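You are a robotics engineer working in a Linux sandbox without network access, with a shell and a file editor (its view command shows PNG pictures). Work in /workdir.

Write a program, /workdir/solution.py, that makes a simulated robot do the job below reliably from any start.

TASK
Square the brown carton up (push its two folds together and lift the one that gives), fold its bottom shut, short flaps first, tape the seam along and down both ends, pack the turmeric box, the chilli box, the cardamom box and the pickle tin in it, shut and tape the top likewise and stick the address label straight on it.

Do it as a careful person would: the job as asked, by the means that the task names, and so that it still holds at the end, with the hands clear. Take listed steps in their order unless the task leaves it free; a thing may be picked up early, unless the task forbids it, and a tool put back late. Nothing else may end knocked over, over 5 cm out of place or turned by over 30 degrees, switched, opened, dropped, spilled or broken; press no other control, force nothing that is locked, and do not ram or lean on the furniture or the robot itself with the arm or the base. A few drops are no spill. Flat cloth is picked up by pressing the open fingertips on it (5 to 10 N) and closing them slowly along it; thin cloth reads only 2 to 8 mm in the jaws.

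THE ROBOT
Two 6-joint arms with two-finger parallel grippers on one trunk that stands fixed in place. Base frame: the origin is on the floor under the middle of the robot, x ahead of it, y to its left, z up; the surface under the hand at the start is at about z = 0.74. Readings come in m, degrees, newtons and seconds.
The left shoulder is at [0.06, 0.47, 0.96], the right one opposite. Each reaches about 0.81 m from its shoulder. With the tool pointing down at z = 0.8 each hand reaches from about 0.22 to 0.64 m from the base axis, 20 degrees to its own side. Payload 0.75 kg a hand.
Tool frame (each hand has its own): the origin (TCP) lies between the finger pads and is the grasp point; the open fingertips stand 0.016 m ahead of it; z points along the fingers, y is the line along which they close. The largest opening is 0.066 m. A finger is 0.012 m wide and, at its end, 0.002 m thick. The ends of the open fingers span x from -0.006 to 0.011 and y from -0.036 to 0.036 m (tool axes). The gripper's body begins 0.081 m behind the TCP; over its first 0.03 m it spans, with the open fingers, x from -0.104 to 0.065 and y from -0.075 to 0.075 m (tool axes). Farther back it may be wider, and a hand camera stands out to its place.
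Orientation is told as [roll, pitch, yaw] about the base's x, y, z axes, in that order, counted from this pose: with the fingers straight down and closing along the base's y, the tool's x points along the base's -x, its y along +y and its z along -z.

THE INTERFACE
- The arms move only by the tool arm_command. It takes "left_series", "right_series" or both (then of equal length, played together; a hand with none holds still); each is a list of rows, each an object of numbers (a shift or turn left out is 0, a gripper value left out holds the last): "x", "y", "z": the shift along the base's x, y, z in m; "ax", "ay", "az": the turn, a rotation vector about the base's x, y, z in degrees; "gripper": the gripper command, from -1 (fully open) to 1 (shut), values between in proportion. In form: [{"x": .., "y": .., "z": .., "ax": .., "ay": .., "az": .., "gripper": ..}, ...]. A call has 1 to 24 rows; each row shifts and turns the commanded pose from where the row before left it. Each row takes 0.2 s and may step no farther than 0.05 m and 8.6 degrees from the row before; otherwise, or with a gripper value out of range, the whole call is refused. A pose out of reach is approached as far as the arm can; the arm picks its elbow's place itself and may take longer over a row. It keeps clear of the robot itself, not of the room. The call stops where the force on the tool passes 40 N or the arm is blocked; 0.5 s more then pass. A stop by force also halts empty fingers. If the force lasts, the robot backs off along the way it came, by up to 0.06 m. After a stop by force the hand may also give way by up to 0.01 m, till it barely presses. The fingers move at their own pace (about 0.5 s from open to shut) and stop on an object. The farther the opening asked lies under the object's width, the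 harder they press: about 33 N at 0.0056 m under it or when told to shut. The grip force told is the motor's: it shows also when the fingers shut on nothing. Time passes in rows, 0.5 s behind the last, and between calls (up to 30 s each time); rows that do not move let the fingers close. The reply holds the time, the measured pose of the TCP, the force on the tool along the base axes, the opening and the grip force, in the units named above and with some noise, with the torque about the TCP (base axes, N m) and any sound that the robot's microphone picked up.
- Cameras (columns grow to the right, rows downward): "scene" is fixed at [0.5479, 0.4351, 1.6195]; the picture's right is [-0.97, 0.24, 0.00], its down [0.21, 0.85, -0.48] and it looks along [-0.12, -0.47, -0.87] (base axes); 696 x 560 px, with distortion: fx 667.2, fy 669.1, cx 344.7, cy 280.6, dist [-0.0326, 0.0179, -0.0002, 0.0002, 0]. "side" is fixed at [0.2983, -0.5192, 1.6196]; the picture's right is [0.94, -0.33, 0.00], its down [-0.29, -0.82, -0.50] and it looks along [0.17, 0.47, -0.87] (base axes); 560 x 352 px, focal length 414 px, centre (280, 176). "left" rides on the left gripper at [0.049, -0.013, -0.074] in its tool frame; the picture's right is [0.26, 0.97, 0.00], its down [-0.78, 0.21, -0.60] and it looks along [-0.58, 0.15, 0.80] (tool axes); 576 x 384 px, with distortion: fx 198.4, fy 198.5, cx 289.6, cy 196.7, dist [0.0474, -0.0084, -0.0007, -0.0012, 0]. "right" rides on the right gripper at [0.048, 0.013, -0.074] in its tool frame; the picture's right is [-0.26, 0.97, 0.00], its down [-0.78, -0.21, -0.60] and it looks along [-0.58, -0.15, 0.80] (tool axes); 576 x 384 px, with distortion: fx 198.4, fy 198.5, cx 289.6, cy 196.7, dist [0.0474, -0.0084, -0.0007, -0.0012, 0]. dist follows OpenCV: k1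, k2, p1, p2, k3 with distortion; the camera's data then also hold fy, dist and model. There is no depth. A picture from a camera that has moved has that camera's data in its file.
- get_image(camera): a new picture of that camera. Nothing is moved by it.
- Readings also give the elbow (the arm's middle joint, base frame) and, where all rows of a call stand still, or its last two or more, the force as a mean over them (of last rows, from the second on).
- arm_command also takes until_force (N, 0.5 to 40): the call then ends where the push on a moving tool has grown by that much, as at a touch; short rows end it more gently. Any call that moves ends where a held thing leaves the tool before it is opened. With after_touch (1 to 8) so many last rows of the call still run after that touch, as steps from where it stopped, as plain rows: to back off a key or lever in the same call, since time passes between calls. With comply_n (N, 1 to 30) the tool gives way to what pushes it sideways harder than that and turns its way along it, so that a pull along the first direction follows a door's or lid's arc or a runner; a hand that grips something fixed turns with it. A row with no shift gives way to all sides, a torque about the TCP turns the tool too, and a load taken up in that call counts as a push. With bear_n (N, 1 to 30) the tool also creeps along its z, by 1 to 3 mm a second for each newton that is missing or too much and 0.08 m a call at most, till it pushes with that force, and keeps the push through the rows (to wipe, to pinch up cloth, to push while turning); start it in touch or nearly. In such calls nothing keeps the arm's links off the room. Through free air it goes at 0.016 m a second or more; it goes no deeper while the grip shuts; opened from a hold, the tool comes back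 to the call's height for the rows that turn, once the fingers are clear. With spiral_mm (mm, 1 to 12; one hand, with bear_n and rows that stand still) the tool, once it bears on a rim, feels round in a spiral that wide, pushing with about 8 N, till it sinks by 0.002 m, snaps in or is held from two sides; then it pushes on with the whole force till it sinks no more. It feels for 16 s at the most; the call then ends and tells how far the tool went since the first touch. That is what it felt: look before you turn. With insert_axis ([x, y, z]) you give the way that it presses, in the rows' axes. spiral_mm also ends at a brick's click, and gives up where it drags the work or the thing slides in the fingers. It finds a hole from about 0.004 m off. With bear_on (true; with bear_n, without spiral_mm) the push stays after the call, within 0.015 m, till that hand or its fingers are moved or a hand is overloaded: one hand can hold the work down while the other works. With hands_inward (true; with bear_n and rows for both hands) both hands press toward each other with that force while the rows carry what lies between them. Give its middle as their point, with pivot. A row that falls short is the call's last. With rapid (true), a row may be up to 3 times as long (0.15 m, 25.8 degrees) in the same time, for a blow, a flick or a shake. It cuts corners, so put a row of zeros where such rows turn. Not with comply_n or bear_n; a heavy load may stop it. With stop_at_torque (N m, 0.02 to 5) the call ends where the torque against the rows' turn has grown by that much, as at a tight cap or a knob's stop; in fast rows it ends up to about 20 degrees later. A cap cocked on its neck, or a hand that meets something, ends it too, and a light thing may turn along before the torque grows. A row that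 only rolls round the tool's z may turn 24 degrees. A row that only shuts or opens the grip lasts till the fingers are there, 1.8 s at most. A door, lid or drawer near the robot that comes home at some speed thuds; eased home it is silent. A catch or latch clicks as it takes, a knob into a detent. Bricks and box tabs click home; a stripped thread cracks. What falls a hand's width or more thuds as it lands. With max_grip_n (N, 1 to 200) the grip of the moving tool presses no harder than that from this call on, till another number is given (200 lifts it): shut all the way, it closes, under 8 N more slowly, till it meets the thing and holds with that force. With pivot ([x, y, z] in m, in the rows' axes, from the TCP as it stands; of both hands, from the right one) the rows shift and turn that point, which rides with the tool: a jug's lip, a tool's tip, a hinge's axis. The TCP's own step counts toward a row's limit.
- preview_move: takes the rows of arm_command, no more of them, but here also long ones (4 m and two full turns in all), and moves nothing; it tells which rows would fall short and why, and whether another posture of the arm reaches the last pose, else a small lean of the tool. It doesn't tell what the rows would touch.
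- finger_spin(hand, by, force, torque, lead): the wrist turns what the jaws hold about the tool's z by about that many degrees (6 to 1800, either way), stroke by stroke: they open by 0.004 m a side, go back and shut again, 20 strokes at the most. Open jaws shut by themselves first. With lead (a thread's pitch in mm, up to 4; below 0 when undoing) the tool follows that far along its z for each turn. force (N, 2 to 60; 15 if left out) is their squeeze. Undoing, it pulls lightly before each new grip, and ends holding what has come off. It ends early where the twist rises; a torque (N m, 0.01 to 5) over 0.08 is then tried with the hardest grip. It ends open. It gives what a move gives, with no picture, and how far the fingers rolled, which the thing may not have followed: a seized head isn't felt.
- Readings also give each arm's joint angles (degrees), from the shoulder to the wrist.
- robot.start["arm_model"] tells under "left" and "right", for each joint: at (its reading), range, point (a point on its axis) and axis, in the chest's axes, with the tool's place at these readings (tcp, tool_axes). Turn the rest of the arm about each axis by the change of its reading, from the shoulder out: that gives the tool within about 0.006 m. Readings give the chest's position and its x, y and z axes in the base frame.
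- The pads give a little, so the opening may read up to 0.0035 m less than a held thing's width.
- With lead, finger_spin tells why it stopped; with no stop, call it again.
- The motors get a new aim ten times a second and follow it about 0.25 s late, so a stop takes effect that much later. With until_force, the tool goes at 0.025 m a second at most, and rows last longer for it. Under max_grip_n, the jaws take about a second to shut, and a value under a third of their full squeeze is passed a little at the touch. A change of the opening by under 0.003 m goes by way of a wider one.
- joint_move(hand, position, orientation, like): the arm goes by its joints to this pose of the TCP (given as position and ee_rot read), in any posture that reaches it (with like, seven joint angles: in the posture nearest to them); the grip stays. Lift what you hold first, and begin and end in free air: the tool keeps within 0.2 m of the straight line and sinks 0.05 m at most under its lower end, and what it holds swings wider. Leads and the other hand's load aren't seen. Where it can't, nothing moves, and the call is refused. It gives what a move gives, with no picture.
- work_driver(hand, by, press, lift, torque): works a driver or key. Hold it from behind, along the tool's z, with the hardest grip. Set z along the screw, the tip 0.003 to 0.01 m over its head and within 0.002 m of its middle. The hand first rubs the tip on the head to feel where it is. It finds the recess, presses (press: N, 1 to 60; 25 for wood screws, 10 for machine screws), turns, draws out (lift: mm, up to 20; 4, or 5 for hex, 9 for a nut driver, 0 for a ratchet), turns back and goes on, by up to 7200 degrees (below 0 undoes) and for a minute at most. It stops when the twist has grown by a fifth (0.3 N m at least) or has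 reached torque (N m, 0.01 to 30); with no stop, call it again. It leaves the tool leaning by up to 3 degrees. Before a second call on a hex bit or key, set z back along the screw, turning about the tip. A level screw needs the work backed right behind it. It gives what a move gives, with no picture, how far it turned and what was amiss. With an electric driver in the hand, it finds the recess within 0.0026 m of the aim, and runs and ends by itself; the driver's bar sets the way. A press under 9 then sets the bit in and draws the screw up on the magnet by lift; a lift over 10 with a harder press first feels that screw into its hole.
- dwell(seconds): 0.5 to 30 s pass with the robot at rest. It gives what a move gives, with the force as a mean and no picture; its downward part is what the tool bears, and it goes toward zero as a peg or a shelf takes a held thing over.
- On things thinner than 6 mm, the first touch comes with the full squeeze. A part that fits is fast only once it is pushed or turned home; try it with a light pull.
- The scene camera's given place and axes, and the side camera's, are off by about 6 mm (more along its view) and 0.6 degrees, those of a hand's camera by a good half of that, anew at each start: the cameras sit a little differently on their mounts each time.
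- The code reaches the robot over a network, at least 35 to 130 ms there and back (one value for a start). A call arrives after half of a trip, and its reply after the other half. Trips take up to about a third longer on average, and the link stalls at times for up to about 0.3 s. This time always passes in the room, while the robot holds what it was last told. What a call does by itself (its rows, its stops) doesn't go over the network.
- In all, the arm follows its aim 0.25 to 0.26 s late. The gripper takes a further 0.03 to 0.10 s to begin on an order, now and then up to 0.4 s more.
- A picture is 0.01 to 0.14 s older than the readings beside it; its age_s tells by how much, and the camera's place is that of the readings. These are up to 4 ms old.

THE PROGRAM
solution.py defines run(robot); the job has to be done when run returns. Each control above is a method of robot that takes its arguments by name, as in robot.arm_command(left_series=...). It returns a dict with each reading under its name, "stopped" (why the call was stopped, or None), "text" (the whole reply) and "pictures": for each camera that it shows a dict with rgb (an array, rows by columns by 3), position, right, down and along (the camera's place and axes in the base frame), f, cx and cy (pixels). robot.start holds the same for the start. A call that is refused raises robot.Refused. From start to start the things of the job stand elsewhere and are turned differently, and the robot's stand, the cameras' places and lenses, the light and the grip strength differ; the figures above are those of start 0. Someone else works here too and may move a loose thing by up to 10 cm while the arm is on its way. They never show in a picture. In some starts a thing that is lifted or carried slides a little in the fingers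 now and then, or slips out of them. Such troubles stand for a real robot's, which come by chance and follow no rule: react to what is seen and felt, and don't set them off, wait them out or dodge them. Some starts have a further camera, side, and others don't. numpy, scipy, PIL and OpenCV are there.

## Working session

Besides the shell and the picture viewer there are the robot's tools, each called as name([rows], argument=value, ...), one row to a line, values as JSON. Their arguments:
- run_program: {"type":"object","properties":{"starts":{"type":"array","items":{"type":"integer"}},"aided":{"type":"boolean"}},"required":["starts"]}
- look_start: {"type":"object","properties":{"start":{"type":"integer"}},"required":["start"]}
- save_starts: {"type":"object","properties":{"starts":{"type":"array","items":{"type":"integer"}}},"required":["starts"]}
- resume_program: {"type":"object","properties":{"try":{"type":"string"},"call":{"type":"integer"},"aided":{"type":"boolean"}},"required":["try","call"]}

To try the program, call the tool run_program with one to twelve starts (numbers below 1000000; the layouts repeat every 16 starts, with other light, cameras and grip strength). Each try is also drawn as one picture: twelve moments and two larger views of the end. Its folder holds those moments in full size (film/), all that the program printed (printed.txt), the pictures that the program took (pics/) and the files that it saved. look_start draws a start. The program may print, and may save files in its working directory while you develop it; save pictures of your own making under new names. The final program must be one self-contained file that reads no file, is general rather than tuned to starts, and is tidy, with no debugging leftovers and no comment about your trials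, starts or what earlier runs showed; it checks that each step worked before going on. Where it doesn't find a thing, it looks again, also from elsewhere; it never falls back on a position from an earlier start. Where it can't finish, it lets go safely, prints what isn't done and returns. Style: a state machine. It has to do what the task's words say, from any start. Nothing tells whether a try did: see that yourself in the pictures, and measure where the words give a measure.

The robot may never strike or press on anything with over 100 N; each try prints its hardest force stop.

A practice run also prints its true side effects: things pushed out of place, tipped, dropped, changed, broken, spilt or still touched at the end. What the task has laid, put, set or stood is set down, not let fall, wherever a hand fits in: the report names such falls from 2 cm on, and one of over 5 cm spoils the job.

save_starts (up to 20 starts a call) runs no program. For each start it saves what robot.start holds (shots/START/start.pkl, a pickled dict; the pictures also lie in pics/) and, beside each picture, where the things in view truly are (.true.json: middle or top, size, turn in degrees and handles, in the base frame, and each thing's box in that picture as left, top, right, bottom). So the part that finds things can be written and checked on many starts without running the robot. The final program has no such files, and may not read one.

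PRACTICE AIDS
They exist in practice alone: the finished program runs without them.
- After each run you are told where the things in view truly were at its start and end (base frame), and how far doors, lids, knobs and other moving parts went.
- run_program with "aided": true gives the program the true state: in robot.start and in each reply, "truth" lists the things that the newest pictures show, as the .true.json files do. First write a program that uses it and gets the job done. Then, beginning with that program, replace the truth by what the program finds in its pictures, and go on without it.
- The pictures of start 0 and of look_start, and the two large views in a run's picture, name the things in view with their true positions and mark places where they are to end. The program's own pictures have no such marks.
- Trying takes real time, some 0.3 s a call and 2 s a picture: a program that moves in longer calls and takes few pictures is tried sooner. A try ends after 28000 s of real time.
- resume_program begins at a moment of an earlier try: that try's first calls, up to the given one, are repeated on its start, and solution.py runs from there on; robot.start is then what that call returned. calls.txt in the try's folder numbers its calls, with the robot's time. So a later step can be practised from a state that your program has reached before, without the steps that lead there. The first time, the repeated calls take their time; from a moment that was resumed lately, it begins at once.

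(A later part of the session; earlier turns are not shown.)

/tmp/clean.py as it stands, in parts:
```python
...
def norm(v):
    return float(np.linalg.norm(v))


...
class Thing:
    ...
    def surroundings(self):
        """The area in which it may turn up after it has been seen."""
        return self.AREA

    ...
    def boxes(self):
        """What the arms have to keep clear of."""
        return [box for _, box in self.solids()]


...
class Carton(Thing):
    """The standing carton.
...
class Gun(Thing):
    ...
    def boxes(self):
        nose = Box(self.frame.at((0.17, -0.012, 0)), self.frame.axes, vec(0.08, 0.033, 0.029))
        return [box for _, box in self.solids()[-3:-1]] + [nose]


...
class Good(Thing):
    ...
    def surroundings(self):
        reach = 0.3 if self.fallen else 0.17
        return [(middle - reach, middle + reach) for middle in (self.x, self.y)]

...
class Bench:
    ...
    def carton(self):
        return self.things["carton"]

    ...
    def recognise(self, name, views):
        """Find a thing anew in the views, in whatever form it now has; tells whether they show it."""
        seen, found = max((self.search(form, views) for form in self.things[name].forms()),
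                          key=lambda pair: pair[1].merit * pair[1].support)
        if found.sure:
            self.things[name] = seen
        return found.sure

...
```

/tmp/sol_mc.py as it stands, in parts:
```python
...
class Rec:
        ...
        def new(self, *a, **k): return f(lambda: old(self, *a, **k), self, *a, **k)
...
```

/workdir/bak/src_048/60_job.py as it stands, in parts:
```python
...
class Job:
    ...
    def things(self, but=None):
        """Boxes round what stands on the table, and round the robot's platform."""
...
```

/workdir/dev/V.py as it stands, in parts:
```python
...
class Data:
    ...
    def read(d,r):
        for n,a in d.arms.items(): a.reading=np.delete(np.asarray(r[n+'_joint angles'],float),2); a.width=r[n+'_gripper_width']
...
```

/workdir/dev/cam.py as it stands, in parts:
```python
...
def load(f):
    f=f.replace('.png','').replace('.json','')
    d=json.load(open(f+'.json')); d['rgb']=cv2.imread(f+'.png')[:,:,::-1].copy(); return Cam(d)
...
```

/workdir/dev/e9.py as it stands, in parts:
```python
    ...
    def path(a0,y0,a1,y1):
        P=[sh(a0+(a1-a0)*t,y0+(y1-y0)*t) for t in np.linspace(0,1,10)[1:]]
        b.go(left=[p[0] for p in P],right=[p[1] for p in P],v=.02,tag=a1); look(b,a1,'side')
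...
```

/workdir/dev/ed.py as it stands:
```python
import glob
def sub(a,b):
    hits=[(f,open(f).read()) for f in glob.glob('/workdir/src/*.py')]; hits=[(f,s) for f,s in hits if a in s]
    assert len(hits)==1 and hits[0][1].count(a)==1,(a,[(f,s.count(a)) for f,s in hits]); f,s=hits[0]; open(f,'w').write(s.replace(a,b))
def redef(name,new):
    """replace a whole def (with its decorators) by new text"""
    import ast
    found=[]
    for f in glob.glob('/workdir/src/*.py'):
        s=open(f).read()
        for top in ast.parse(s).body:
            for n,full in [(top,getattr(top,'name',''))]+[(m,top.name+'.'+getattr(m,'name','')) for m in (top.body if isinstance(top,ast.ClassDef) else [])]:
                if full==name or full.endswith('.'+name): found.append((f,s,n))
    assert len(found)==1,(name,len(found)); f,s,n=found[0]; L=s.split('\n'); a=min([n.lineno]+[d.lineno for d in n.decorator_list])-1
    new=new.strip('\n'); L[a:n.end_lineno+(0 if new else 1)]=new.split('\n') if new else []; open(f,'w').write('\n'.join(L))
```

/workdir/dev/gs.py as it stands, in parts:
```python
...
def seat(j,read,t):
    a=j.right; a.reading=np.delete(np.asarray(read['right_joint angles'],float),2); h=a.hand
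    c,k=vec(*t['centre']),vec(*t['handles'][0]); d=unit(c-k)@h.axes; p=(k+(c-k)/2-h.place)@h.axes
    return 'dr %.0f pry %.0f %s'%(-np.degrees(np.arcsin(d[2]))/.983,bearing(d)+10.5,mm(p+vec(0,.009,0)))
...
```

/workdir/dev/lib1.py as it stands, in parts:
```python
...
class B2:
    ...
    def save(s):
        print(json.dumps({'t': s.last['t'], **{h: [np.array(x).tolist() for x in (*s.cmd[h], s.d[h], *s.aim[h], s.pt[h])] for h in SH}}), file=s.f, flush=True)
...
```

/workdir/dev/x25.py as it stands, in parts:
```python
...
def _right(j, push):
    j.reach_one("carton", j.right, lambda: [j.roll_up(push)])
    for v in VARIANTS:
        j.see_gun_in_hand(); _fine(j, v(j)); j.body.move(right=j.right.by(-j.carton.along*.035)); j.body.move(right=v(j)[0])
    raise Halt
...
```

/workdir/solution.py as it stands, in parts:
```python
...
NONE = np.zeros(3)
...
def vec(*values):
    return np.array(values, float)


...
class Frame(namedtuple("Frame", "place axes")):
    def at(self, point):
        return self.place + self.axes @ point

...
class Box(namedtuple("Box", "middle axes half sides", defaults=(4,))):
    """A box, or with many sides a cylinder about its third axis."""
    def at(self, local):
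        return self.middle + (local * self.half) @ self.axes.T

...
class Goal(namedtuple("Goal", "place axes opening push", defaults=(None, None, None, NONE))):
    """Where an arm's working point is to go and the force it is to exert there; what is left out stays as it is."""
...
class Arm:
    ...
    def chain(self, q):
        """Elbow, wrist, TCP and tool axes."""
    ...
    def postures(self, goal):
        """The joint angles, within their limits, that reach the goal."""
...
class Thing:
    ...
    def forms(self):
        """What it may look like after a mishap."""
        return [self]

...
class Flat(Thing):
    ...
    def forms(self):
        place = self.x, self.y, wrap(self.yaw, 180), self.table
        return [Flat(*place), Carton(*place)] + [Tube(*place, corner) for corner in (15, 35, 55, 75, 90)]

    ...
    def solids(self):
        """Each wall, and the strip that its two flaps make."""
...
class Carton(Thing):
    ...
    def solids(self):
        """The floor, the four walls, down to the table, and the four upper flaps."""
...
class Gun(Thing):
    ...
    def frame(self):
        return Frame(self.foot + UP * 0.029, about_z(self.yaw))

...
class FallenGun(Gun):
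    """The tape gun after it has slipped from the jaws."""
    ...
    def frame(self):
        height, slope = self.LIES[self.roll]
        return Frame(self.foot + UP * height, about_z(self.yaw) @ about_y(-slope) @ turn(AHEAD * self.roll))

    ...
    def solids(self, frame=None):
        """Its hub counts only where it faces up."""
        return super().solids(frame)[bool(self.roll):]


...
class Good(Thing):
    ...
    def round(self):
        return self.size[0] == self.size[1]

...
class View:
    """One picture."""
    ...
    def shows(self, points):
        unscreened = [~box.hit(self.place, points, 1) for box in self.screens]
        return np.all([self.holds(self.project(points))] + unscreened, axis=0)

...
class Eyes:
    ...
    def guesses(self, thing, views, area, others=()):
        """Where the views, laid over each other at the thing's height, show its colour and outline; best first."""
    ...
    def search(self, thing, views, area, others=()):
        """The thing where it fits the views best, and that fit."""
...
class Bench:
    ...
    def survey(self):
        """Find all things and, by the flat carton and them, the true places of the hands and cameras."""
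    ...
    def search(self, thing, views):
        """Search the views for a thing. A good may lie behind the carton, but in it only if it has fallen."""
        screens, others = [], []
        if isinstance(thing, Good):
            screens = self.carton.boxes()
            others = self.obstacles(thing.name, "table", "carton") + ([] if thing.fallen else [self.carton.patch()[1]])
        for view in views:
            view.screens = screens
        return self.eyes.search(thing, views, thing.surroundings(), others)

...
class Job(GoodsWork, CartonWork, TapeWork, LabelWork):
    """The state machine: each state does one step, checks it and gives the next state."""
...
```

View /workdir/runs/082_start144/film.png

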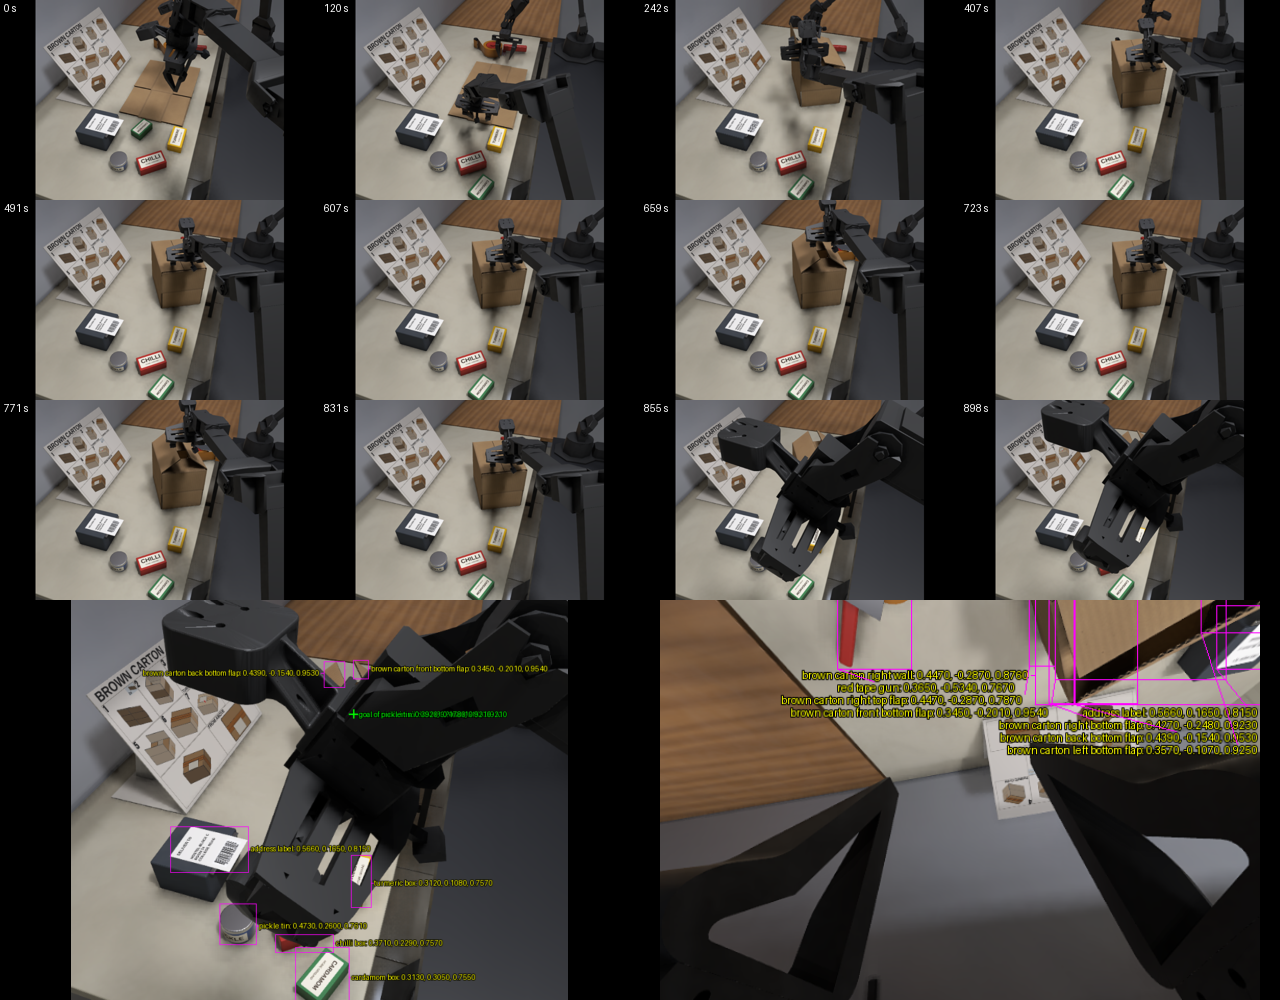

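```bash
cd /workdir && python3 - <<'E'
import glob,os,json
from PIL import Image,ImageDraw
d='runs/082_start144'
fs=sorted(glob.glob(d+'/pics/*.png')); print([os.path.basename(f)[:-4] for f in fs[-24:]])
import numpy as np
T=[int(os.path.basename(f)[:3]) for f in sorted(glob.glob(d+'/pics/*_right.json')) if np.linalg.norm(np.subtract(json.load(open(f))['position'],(.24,-.44,1.21)))<.03]; print(T)
n=T[2]
sel=[f for f in fs if n-12<=int(os.path.basename(f)[:3])<=n+13 and 'left' not in f]
print([os.path.basename(f) for f in sel])
W=Image.new('RGB',(420*3,300*((len(sel)+2)//3)))
for i,f in enumerate(sel):
    im=Image.open(f).convert('RGB').resize((420,300)); ImageDraw.Draw(im).text((2,2),os.path.basename(f),fill='cyan'); W.paste(im,(420*(i%3),300*(i//3)))
W.save('v/c.png')
E
```

```text
['595_scene', '596_side', '603_left', '604_right', '605_scene', '606_side', '608_left', '609_right', '611_left', '612_right', '614_left', '615_right', '616_scene', '617_side', '619_scene', '620_side', '624_left', '625_right', '626_scene', '627_side', '632_left', '633_right', '634_scene', '635_side']
[3, 224, 268, 274, 339, 361, 368, 378, 398, 406, 416, 437, 443, 453, 474, 480, 490, 511, 519, 529, 550, 556, 566, 587, 594, 604, 625, 633]
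['258_right.png', '259_scene.png', '260_side.png', '268_right.png', '269_scene.png', '270_side.png', '274_right.png', '275_scene.png', '276_side.png', '280_right.png', '281_scene.png']
```

View /workdir/v/c.png

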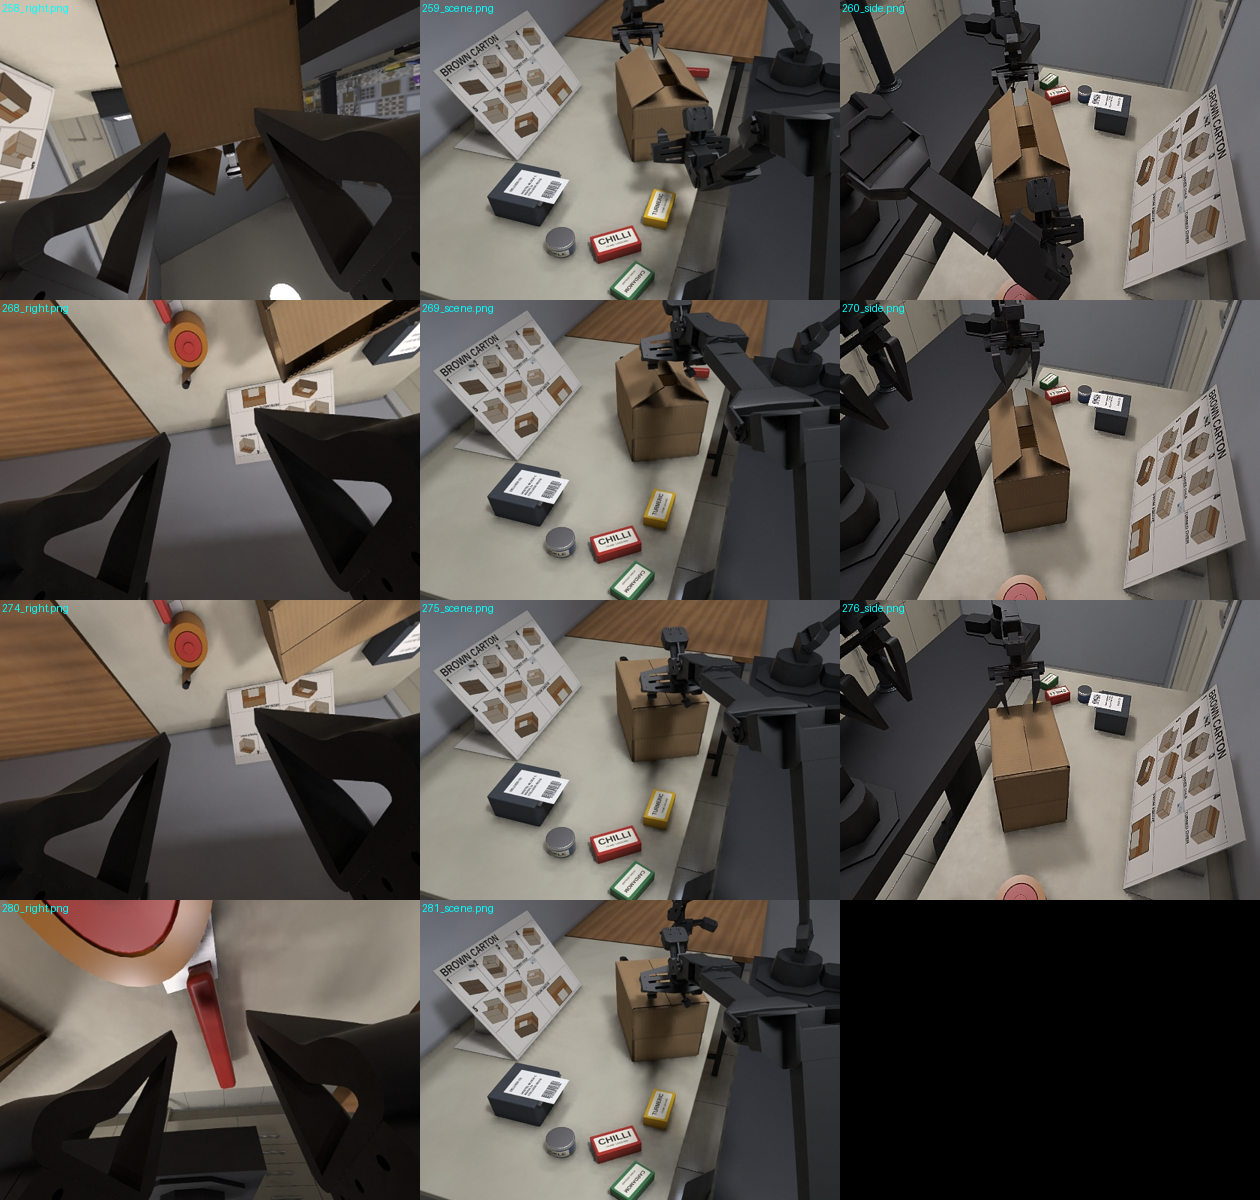

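View /workdir/v/a.png

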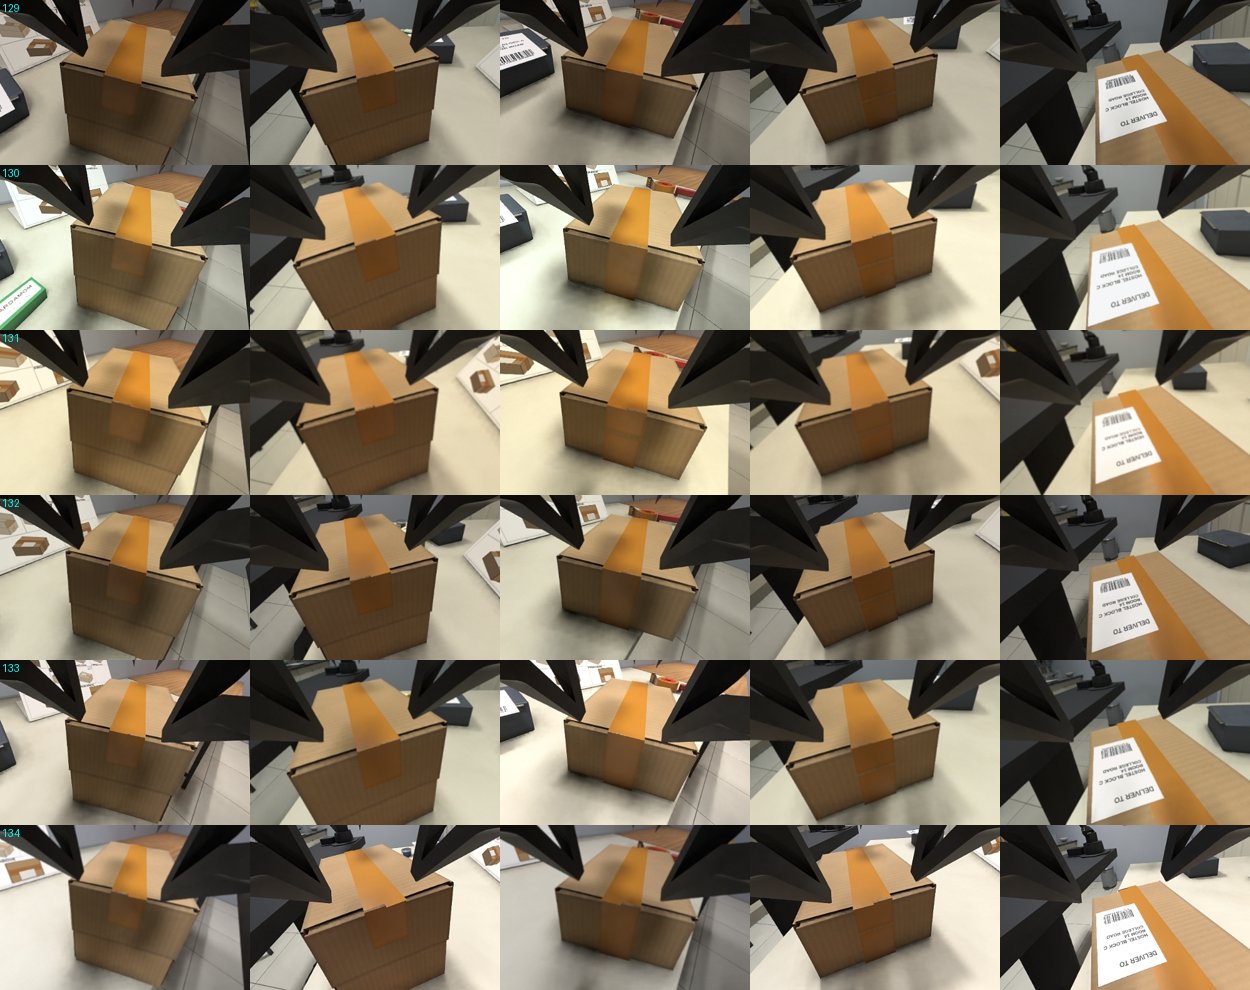

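View /workdir/v/b.png

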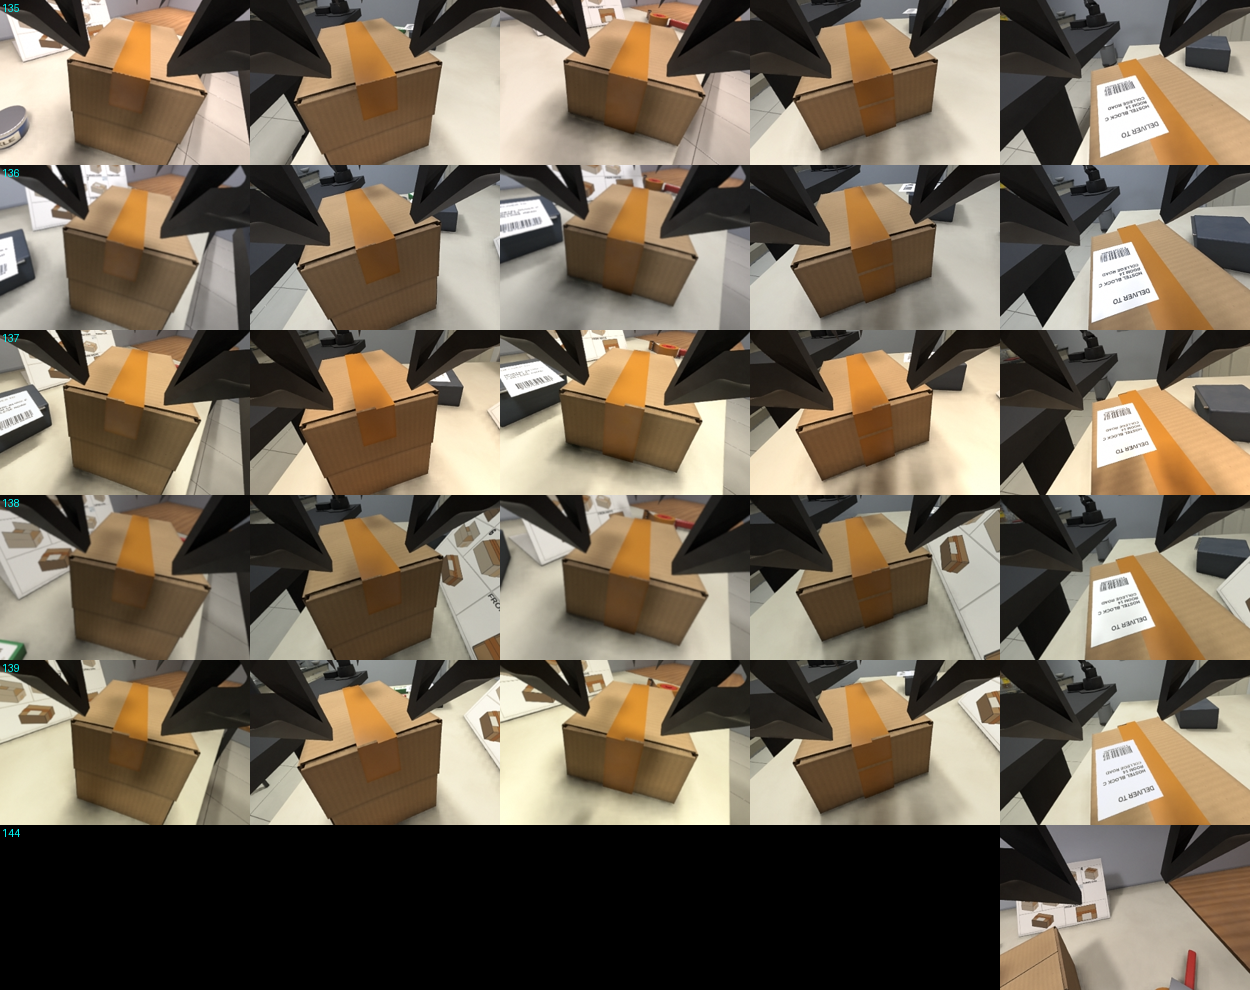

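```bash
cd /workdir && python3 - <<'E'
import glob,os,json
from PIL import Image,ImageDraw
d='runs/082_start144/pics/'
sel=['604_right','609_right','612_right','615_right','616_scene','617_side']
W=Image.new('RGB',(480*3,320*2))
for i,f in enumerate(sel):
    im=Image.open(d+f+'.png').convert('RGB').resize((480,320)); ImageDraw.Draw(im).text((2,2),f,fill='cyan'); W.paste(im,(480*(i%3),320*(i//3)))
W.save('v/c.png')
E
cat > /tmp/g.py <<'E'
import glob,os,json,pickle,types,sys,time
from PIL import Image
exec(open('/workdir/solution.py').read())
D='/workdir/runs/082_start144/pics/'
def pic(f):
    j=json.load(open(f[:-3]+'json')); j['rgb']=np.asarray(Image.open(f).convert('RGB')); return j
F={int(os.path.basename(f)[:3]):f for f in sorted(glob.glob(D+'*.png'))}
class R: start=pickle.load(open('/workdir/shots/0/start.pkl','rb'))
j=Job(R); e=j.eyes
S=R.start; seat={}
for a in j.arms:
    t,ax=a.chain(a.reading)[2:]; p=S['pictures'][a.name]; seat[a.name]=(ax.T@(np.array(p['position'])-t), ax.T@np.column_stack([p[k] for k in ('right','down','along')]))
def views(a,b):
    o=[]
    for n in range(a,b+1):
        if n in F:
            name=F[n].split('_')[-1][:-4]; p=pic(F[n]); cam=e.cameras[name]
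            if cam.arm:
                ax=np.column_stack([p[k] for k in ('right','down','along')])@seat[name][1].T; cam.arm.point=NONE
                cam.arm.reading=[q for q in cam.arm.postures(Goal(np.array(p['position'])-ax@seat[name][0],ax)) if q[4]>0][0]
            o.append(View(cam,p))
    return o
j.tour=lambda s: views(1,51); j.survey(); print(j.things['gun'],[a.offset.round(1) for a in j.arms],j.table)
V=views(603,620)
g=FallenGun(.5,-.55,0,j.table.height)
for f in g.forms():
    s,fo=j.search(f,V); print(f.roll,np.round(s.values,3),'sup %.2f'%fo.support,fo.count,fo.doubt.round(4),fo.sure,[np.round(x.values,2).tolist() for x in e.guesses(f,V,f.AREA)[:4]])
E
time python3 /tmp/g.py
```

```text
Gun(x=np.float64(0.37203265106697175), y=np.float64(-0.5396132686652048), yaw=np.float64(10.176356100070834), table=np.float64(0.7397978131834185)) [array([ 1.1,  0.3, -0.5, -2.6, -3. , -2.4]), array([-1.3, -0.1,  0.2,  3.4, -2.5, -3.7])] Table(height=np.float64(0.7397978131834185), near=np.float64(0.2560000000000001), left=np.float64(0.4319807594543781))
0 [  0.43   -0.602 141.849] sup 0.15 75 [0.0014 0.0012 0.7525] False [[0.45, -0.62, 135.0], [0.44, -0.61, 315.0], [0.42, -0.59, 330.0], [0.43, -0.6, 150.0]]
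180 [  0.435  -0.606 140.839] sup 0.22 102 [0.0007 0.0007 0.3708] False [[0.45, -0.62, 135.0], [0.44, -0.61, 315.0], [0.44, -0.61, 330.0], [0.45, -0.62, 150.0]]
-90 [  0.444  -0.609 139.449] sup 0.09 46 [0.0017 0.0014 0.4993] False [[0.45, -0.62, 135.0], [0.44, -0.6, 315.0], [0.89, -0.94, 270.0], [0.89, -0.95, 90.0]]
90 [  0.439  -0.611 136.109] sup 0.09 43 [0.0015 0.0015 1.1317] False [[0.45, -0.62, 135.0], [0.44, -0.61, 315.0], [0.42, -0.6, 330.0], [0.43, -0.61, 150.0]]
real	0m13.384s
user	0m14.105s
sys	0m0.088s
```

View /workdir/v/c.png

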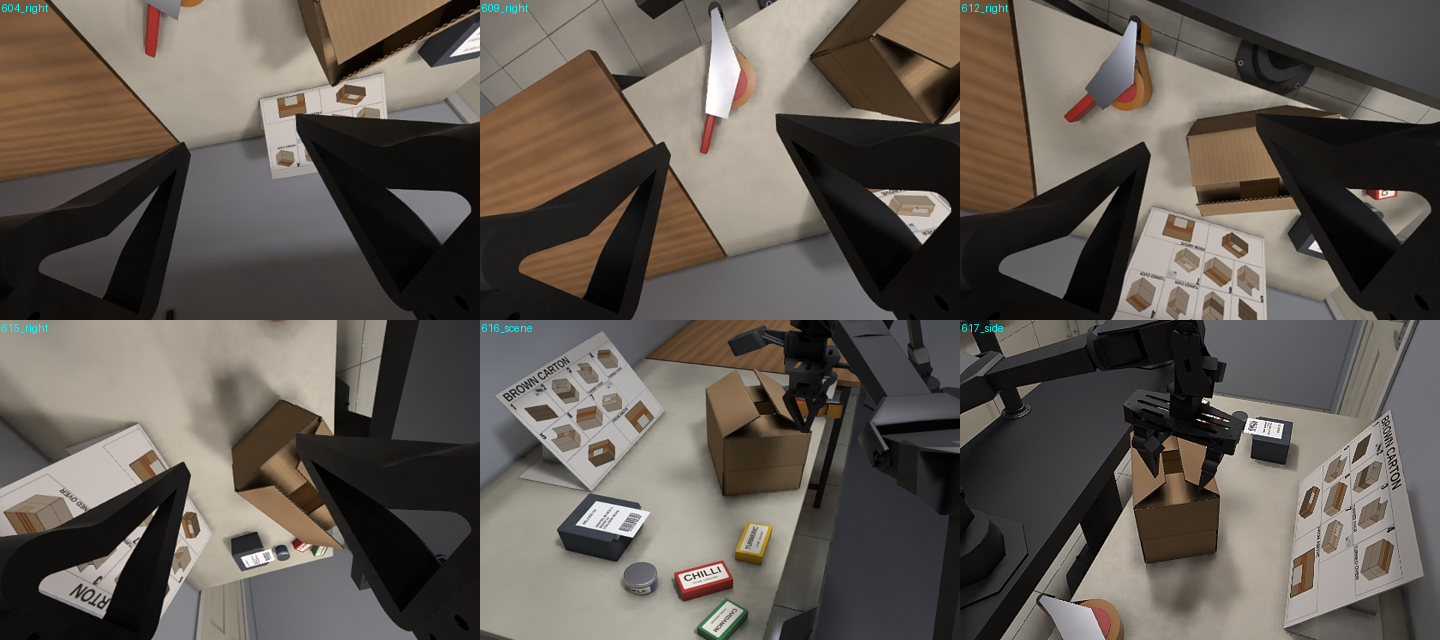

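```bash
cd /workdir && sed -n '/def outline/,/^class Fit/p;/^def fit/,/^class Eyes/p' src/40_sight.py; grep -n "def find_edges" -A45 src/40_sight.py | cut -d- -f2- | head -50; cat >> /tmp/g.py <<'E'
j.things['carton']=Carton(.404,-.18,27,j.table.height,flaps=np.array([88.,90,52,53])); print(j.recognise('carton',V),j.carton)
def srch(t,V,scr):
    for v in V: v.screens=scr
    s,fo=e.search(t,V,t.surroundings(),[]); return '%s sup %.2f n %d %s %s'%(np.round(s.values,3),fo.support,fo.count,fo.doubt.round(4),fo.sure)
for f in g.forms(): print(f.roll,srch(f,V,j.carton.boxes()))
for h,sl in ((.021,4),(.025,0),(.025,2),(.029,-2),(.017,6),(.013,8),(.017,4)):
    FallenGun.LIES[180]=(h,sl); print(h,sl,srch(replace(g,roll=180),V,j.carton.boxes()))
print([os.path.basename(F[n]) for n in F if 205<n<225])
n=max(n for n in F if n<222 and 'right' in F[n]); W=views(n,n+2)
for scr in ([],j.carton.boxes()): print(srch(j.things['gun'],W,scr))
E
python3 /tmp/g.py | tail -15
```

```text
    def outline(self, solids):
        """Points on the outline of the coloured solids: solid, place in it, place, tangent and way out."""
        found = []
        for index, (kind, solid) in enumerate(solids):
            spacing = max(0.003, 4 * norm(solid.middle - self.place) / self.focal[0], solid.half.max() / 15)
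            local, tangents = solid.outline(self.place, spacing)
            points = solid.at(local)
            out = np.cross(tangents, points - self.place)
            out *= (np.sign(np.sum(out * (points - solid.middle), axis=1)) / np.linalg.norm(out, axis=1))[:, None]
            free = self.shows(points)
            for other_kind, other in solids:
                if other is not solid and other_kind == kind:
                    free &= ~other.hit(self.place, points + out * 0.001)
            found.append((np.full(free.sum(), index), local[free], points[free], tangents[free], out[free]))
        return [np.concatenate(column) for column in zip(*found)]

    def find_edges(self, solids, reach):
        """Look across the solids' outline, as far as `reach`, for where their colour ends."""
        solid, local, points, tangents, out = self.outline(solids)
        if not len(solid):
            return Marks(solid, local, local[:, :2], local[:, :2], local[:, 0], 0)
        pixels = self.project(points)
        normals = (self.project(points + tangents * 1e-4) - pixels)[:, ::-1] * vec(1, -1)
        normals /= np.linalg.norm(normals, axis=1, keepdims=True) + 1e-12
        scale = np.sum((self.project(points + out * 1e-4) - pixels) * normals, axis=1) / 1e-4
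        normals, scale = normals * np.sign(scale)[:, None], np.abs(scale)
        stride = normals * np.maximum(0.5, reach * scale / 12)[:, None]
        colours = self.colours(pixels[:, None] + np.arange(-18, 19)[:, None] * stride[:, None])
        like, dark = np.zeros(colours.shape[:2]), self.likeness("dark", colours)
        kinds = np.array([kind for kind, _ in solids])[solid]
        for kind in set(kinds):
            like[kinds == kind] = self.likeness(kind, colours[kinds == kind])
        steps = np.arange(-12, 13)
        fall = np.stack([like[:, k + 13:k + 18].mean(axis=1) - like[:, k + 19:k + 24].mean(axis=1) for k in steps], 1)
        shiny = np.log(colours[kinds == "tin"] + 20)  # shows any colour, so any sharp step counts
        fall[kinds == "tin"] = np.tanh(np.linalg.norm(shiny[:, 4:-8] - shiny[:, 8:-4], axis=2) / 0.4)
        best = np.argmax(fall - np.abs(steps) / 60, axis=1)
        rows, window = np.arange(len(best))[:, None], best[:, None] + np.arange(13)
        near = colours[rows, window]
        contrast = near[:, :4].mean(axis=1) - near[:, -4:].mean(axis=1)
        slope = np.maximum(np.einsum("nkc,nc->nk", near[:, 1:-3] - near[:, 3:-1], contrast), 0) ** 2 + 1e-6
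        pixels = pixels + stride * (steps[best] + slope @ np.arange(-4, 5) / slope.sum(axis=1))[:, None]
        within, without = dark[:, 12:18].mean(axis=1), dark[:, 19:25].mean(axis=1)
        clear = np.select([kinds == "paper", kinds == "tin"], [within < 0.8, without < 0.5], within + without < 0.5)
        good = (fall[rows[:, 0], best] > 0.4) & self.holds(pixels)
        good &= (kinds == "paper") | (dark[rows, window[:, 8:]].mean(axis=1) < 0.4)
        return Marks(solid[good], local[good], pixels[good], normals[good], np.hypot(0.5, scale[good] * 0.0008),
                     int(np.sum(clear | good)))

    def misfit(self, solids, marks):
        """How far the solids' outline lies from the marks, in standard errors."""
        middles = np.array([solid.middle for _, solid in solids])[marks.solid]
        spans = np.array([solid.axes * solid.half for _, solid in solids])[marks.solid]
        pixels = self.project(middles + np.einsum("nij,nj->ni", spans, marks.local))
        return np.sum((pixels - marks.pixels) * marks.normals, axis=1) / marks.sigma


class Fit(namedtuple("Fit", "values doubt support count")):
def fit(build, start, spread, views, reaches, guess=None):
    """Adjust the values that `build` makes coloured solids from, till their outlines lie on edges in the views."""
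    start, spread = np.asarray(start, float), np.asarray(spread, float)
    moved = np.zeros(len(start)) if guess is None else (guess - start) / spread
    for reach in reaches:
        solids = build(start + moved * spread)
        marks = [view.find_edges(solids, reach) for view in views]

        def misfit(change):
            changed = build(start + (moved + change) * spread)
            return np.concatenate([view.misfit(changed, m) for view, m in zip(views, marks)])
        errors, change = misfit(0), np.zeros(len(start))
        slopes = np.column_stack([(misfit(d) - errors) / 0.01 for d in np.eye(len(start)) * 0.01])
        for tolerance in np.geomspace(reach / 0.0015, max(1.5, reach / 0.008), 6):
            weights = 0.15 / (1 + ((errors + slopes @ change) / tolerance) ** 2) ** 2
            normal = (slopes.T * weights) @ slopes + np.eye(len(start))
            change = -np.linalg.solve(normal, (slopes.T * weights) @ errors + moved)
        moved += change
    count = int(np.sum(np.abs(errors + slopes @ change) < 2.5))
    return Fit(start + moved * spread, np.sqrt(np.diag(np.linalg.inv(normal))) * spread,
               count / (sum(m.tried for m in marks) + 5), count)


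class Eyes:
126:    def find_edges(self, solids, reach):
        """Look across the solids' outline, as far as `reach`, for where their colour ends."""
        solid, local, points, tangents, out = self.outline(solids)
        if not len(solid):
            return Marks(solid, local, local[:, :2], local[:, :2], local[:, 0], 0)
        pixels = self.project(points)
        normals = (self.project(points + tangents * 1e-4) - pixels)[:, ::-1] * vec(1, -1)
        normals /= np.linalg.norm(normals, axis=1, keepdims=True) + 1e-12
        scale = np.sum((self.project(points + out * 1e-4) - pixels) * normals, axis=1) / 1e-4
        normals, scale = normals * np.sign(scale)[:, None], np.abs(scale)
        stride = normals * np.maximum(0.5, reach * scale / 12)[:, None]
        colours = self.colours(pixels[:, None] + np.arange(-18, 19)[:, None] * stride[:, None])
        like, dark = np.zeros(colours.shape[:2]), self.likeness("dark", colours)
        kinds = np.array([kind for kind, _ in solids])[solid]
        for kind in set(kinds):
            like[kinds == kind] = self.likeness(kind, colours[kinds == kind])
        steps = np.arange(-12, 13)
        fall = np.stack([like[:, k + 13:k + 18].mean(axis=1) - like[:, k + 19:k + 24].mean(axis=1) for k in steps], 1)
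        shiny = np.log(colours[kinds == "tin"] + 20)  # shows any colour, so any sharp step counts
        fall[kinds == "tin"] = np.tanh(np.linalg.norm(shiny[:, 4:-8] - shiny[:, 8:-4], axis=2) / 0.4)
        best = np.argmax(fall - np.abs(steps) / 60, axis=1)
        rows, window = np.arange(len(best))[:, None], best[:, None] + np.arange(13)
        near = colours[rows, window]
        contrast = near[:, :4].mean(axis=1) - near[:, -4:].mean(axis=1)
        slope = np.maximum(np.einsum("nkc,nc->nk", near[:, 1:-3] - near[:, 3:-1], contrast), 0) ** 2 + 1e-6
        pixels = pixels + stride * (steps[best] + slope @ np.arange(-4, 5) / slope.sum(axis=1))[:, None]
        within, without = dark[:, 12:18].mean(axis=1), dark[:, 19:25].mean(axis=1)
        clear = np.select([kinds == "paper", kinds == "tin"], [within < 0.8, without < 0.5], within + without < 0.5)
        good = (fall[rows[:, 0], best] > 0.4) & self.holds(pixels)
        good &= (kinds == "paper") | (dark[rows, window[:, 8:]].mean(axis=1) < 0.4)
        return Marks(solid[good], local[good], pixels[good], normals[good], np.hypot(0.5, scale[good] * 0.0008),
                     int(np.sum(clear | good)))

    def misfit(self, solids, marks):
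        """How far the solids' outline lies from the marks, in standard errors."""
        middles = np.array([solid.middle for _, solid in solids])[marks.solid]
        spans = np.array([solid.axes * solid.half for _, solid in solids])[marks.solid]
        pixels = self.project(middles + np.einsum("nij,nj->ni", spans, marks.local))
        return np.sum((pixels - marks.pixels) * marks.normals, axis=1) / marks.sigma


class Fit(namedtuple("Fit", "values doubt support count")):
    """Values with their standard errors; the share of the outline in plain view, and the points, that lie on edges."""

    @property
    def merit(self):
-90 [  0.444  -0.609 139.449] sup 0.09 46 [0.0017 0.0014 0.4993] False [[0.45, -0.62, 135.0], [0.44, -0.6, 315.0], [0.89, -0.94, 270.0], [0.89, -0.95, 90.0]]
90 [  0.439  -0.611 136.109] sup 0.09 43 [0.0015 0.0015 1.1317] False [[0.45, -0.62, 135.0], [0.44, -0.61, 315.0], [0.42, -0.6, 330.0], [0.43, -0.61, 150.0]]
True Carton(x=np.float64(0.4012242990528537), y=np.float64(-0.17798814773521365), yaw=np.float64(26.243777599952832), table=np.float64(0.7397978131834185), upright=False, corner=np.float64(90.90581702236955), flaps=array([83.2736367 , 90.36844879, 52.64402144, 54.0725553 ]))
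0 [  0.445  -0.601 123.768] sup 0.17 n 87 [0.0008 0.0009 0.4556] False
180 [  0.435  -0.606 140.915] sup 0.31 n 106 [0.0007 0.0007 0.3606] False
-90 [  0.442  -0.608 138.653] sup 0.13 n 53 [0.0011 0.001  0.5078] False
90 [  0.439  -0.611 136.09 ] sup 0.12 n 44 [0.0015 0.0015 1.1411] False
0.021 4 [  0.435  -0.606 140.915] sup 0.31 n 106 [0.0007 0.0007 0.3606] False
0.025 0 [  0.435  -0.606 141.363] sup 0.26 n 93 [0.0009 0.0008 0.3831] False
0.025 2 [  0.435  -0.606 141.052] sup 0.29 n 102 [0.0008 0.0007 0.3419] False
0.029 -2 [  0.435  -0.606 141.262] sup 0.24 n 86 [0.0009 0.0008 0.409 ] False
0.017 6 [  0.435  -0.607 140.642] sup 0.30 n 103 [0.0009 0.0008 0.4017] False
0.013 8 [  0.433  -0.607 140.294] sup 0.25 n 91 [0.0009 0.0008 0.4362] False
0.017 4 [  0.435  -0.608 140.795] sup 0.31 n 109 [0.0008 0.0007 0.3689] False
['206_side.png', '211_right.png', '212_scene.png', '213_side.png', '223_left.png', '224_right.png']
Traceback (most recent call last):
  File "/tmp/g.py", line 36, in <module>
    n=max(n for n in F if n<222 and 'right' in F[n]); W=views(n,n+2)
                                                        ~~~~~^^^^^^^
  File "/tmp/g.py", line 20, in views
    cam.arm.reading=[q for q in cam.arm.postures(Goal(np.array(p['position'])-ax@seat[name][0],ax)) if q[4]>0][0]
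                    ~~~~~~~~~~~~~~~~~~~~~~~~~~~~~~~~~~~~~~~~~~~~~~~~~~~~~~~~~~~~~~~~~~~~~~~~~~~~~~~~~~~~~~~~~~^^^
IndexError: list index out of range
```

```bash
cd /workdir && python3 - <<'E'
exec(open('/workdir/dev/ed.py').read())
sub('''            free = self.shows(points)
            for other_kind, other in solids:
                if other is not solid and other_kind == kind:
''','''            free = self.shows(points) & (kind != "cover")
            for other_kind, other in solids:
                if other is not solid and other_kind in (kind, "cover"):
''')
sub('''        """Its hub counts only where it faces up."""
        return super().solids(frame)[bool(self.roll):]
''','''        """Its hub counts only where it faces up; where that faces down, its steel plate covers much of it."""
        plate = [("cover", Box(self.frame.at((0.157, -0.008, -0.028)), self.frame.axes, vec(0.095, 0.04, 0.001)))]
        return (plate if self.roll == 180 else []) + super().solids(frame)[bool(self.roll):]
''')
sub('''        """Search the views for a thing. A good may lie behind the carton, but in it only if it has fallen."""
        screens, others = [], []
        if isinstance(thing, Good):
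            screens = self.carton.boxes()
''','''        """Search the views for a thing. A loose one may lie behind the carton; in it, only a good that has fallen."""
        screens, others = self.carton.boxes() if isinstance(thing, (Good, Gun)) else [], []
        if isinstance(thing, Good):
''')
E
cat src/*.py > solution.py; sed -i 's/if q\[4\]>0\]\[0\]/][0]/; s/^j=Job(R); e=j.eyes/j=Job(R); e=j.eyes; Arm.LOW=Arm.LOW-11; Arm.HIGH=Arm.HIGH+11/' /tmp/g.py; sed -i '/^for h,sl/,+1d' /tmp/g.py; cat >> /tmp/g.py <<'E'
for n in (339,378,416,453,490,529,566):
    j.things['gun']=g; V=views(n-1,n+16); print(n,j.recognise('gun',V),np.round(j.things['gun'].values,3),j.things['gun'].roll,srch(replace(g,roll=180),V,j.carton.boxes()))
E
python3 /tmp/g.py | tail -15| cut -c1-200; grep -h "see.*FallenGun\|FallenGun.*sup" runs/0[67]*/log.txt | grep -i "180" | cut -c1-170 | head -30
```

```text
True Carton(x=np.float64(0.4012242990528537), y=np.float64(-0.17798814773521365), yaw=np.float64(26.243777599952832), table=np.float64(0.7397978131834185), upright=False, corner=np.float64(90.90581702
0 [  0.445  -0.601 123.768] sup 0.17 n 87 [0.0008 0.0009 0.4556] False
180 [  0.435  -0.606 140.915] sup 0.48 n 104 [0.0007 0.0007 0.3633] False
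-90 [  0.442  -0.608 138.653] sup 0.13 n 53 [0.0011 0.001  0.5078] False
90 [  0.439  -0.611 136.09 ] sup 0.12 n 44 [0.0015 0.0015 1.1411] False
['206_side.png', '211_right.png', '212_scene.png', '213_side.png', '223_left.png', '224_right.png']
[ 0.372 -0.54   9.822] sup 0.43 n 113 [0.0006 0.0003 0.2909] False
[ 0.372 -0.54   9.827] sup 0.60 n 113 [0.0006 0.0003 0.2915] True
339 False [ 0.5  -0.55  0.  ] 0 [  0.435  -0.607 140.885] sup 0.47 n 103 [0.0007 0.0007 0.381 ] False
378 False [ 0.5  -0.55  0.  ] 0 [  0.435  -0.606 140.883] sup 0.47 n 101 [0.0007 0.0007 0.3908] False
416 False [ 0.5  -0.55  0.  ] 0 [  0.435  -0.607 140.949] sup 0.50 n 106 [0.0007 0.0007 0.3883] False
453 False [ 0.5  -0.55  0.  ] 0 [  0.435  -0.606 140.763] sup 0.48 n 103 [0.0007 0.0007 0.3857] False
490 False [ 0.5  -0.55  0.  ] 0 [  0.435  -0.606 140.849] sup 0.48 n 101 [0.0007 0.0007 0.3931] False
529 False [ 0.5  -0.55  0.  ] 0 [  0.435  -0.606 140.93 ] sup 0.48 n 104 [0.0007 0.0007 0.3814] False
566 False [ 0.5  -0.55  0.  ] 0 [  0.435  -0.606 140.76 ] sup 0.50 n 107 [0.0007 0.0007 0.3657] False
```

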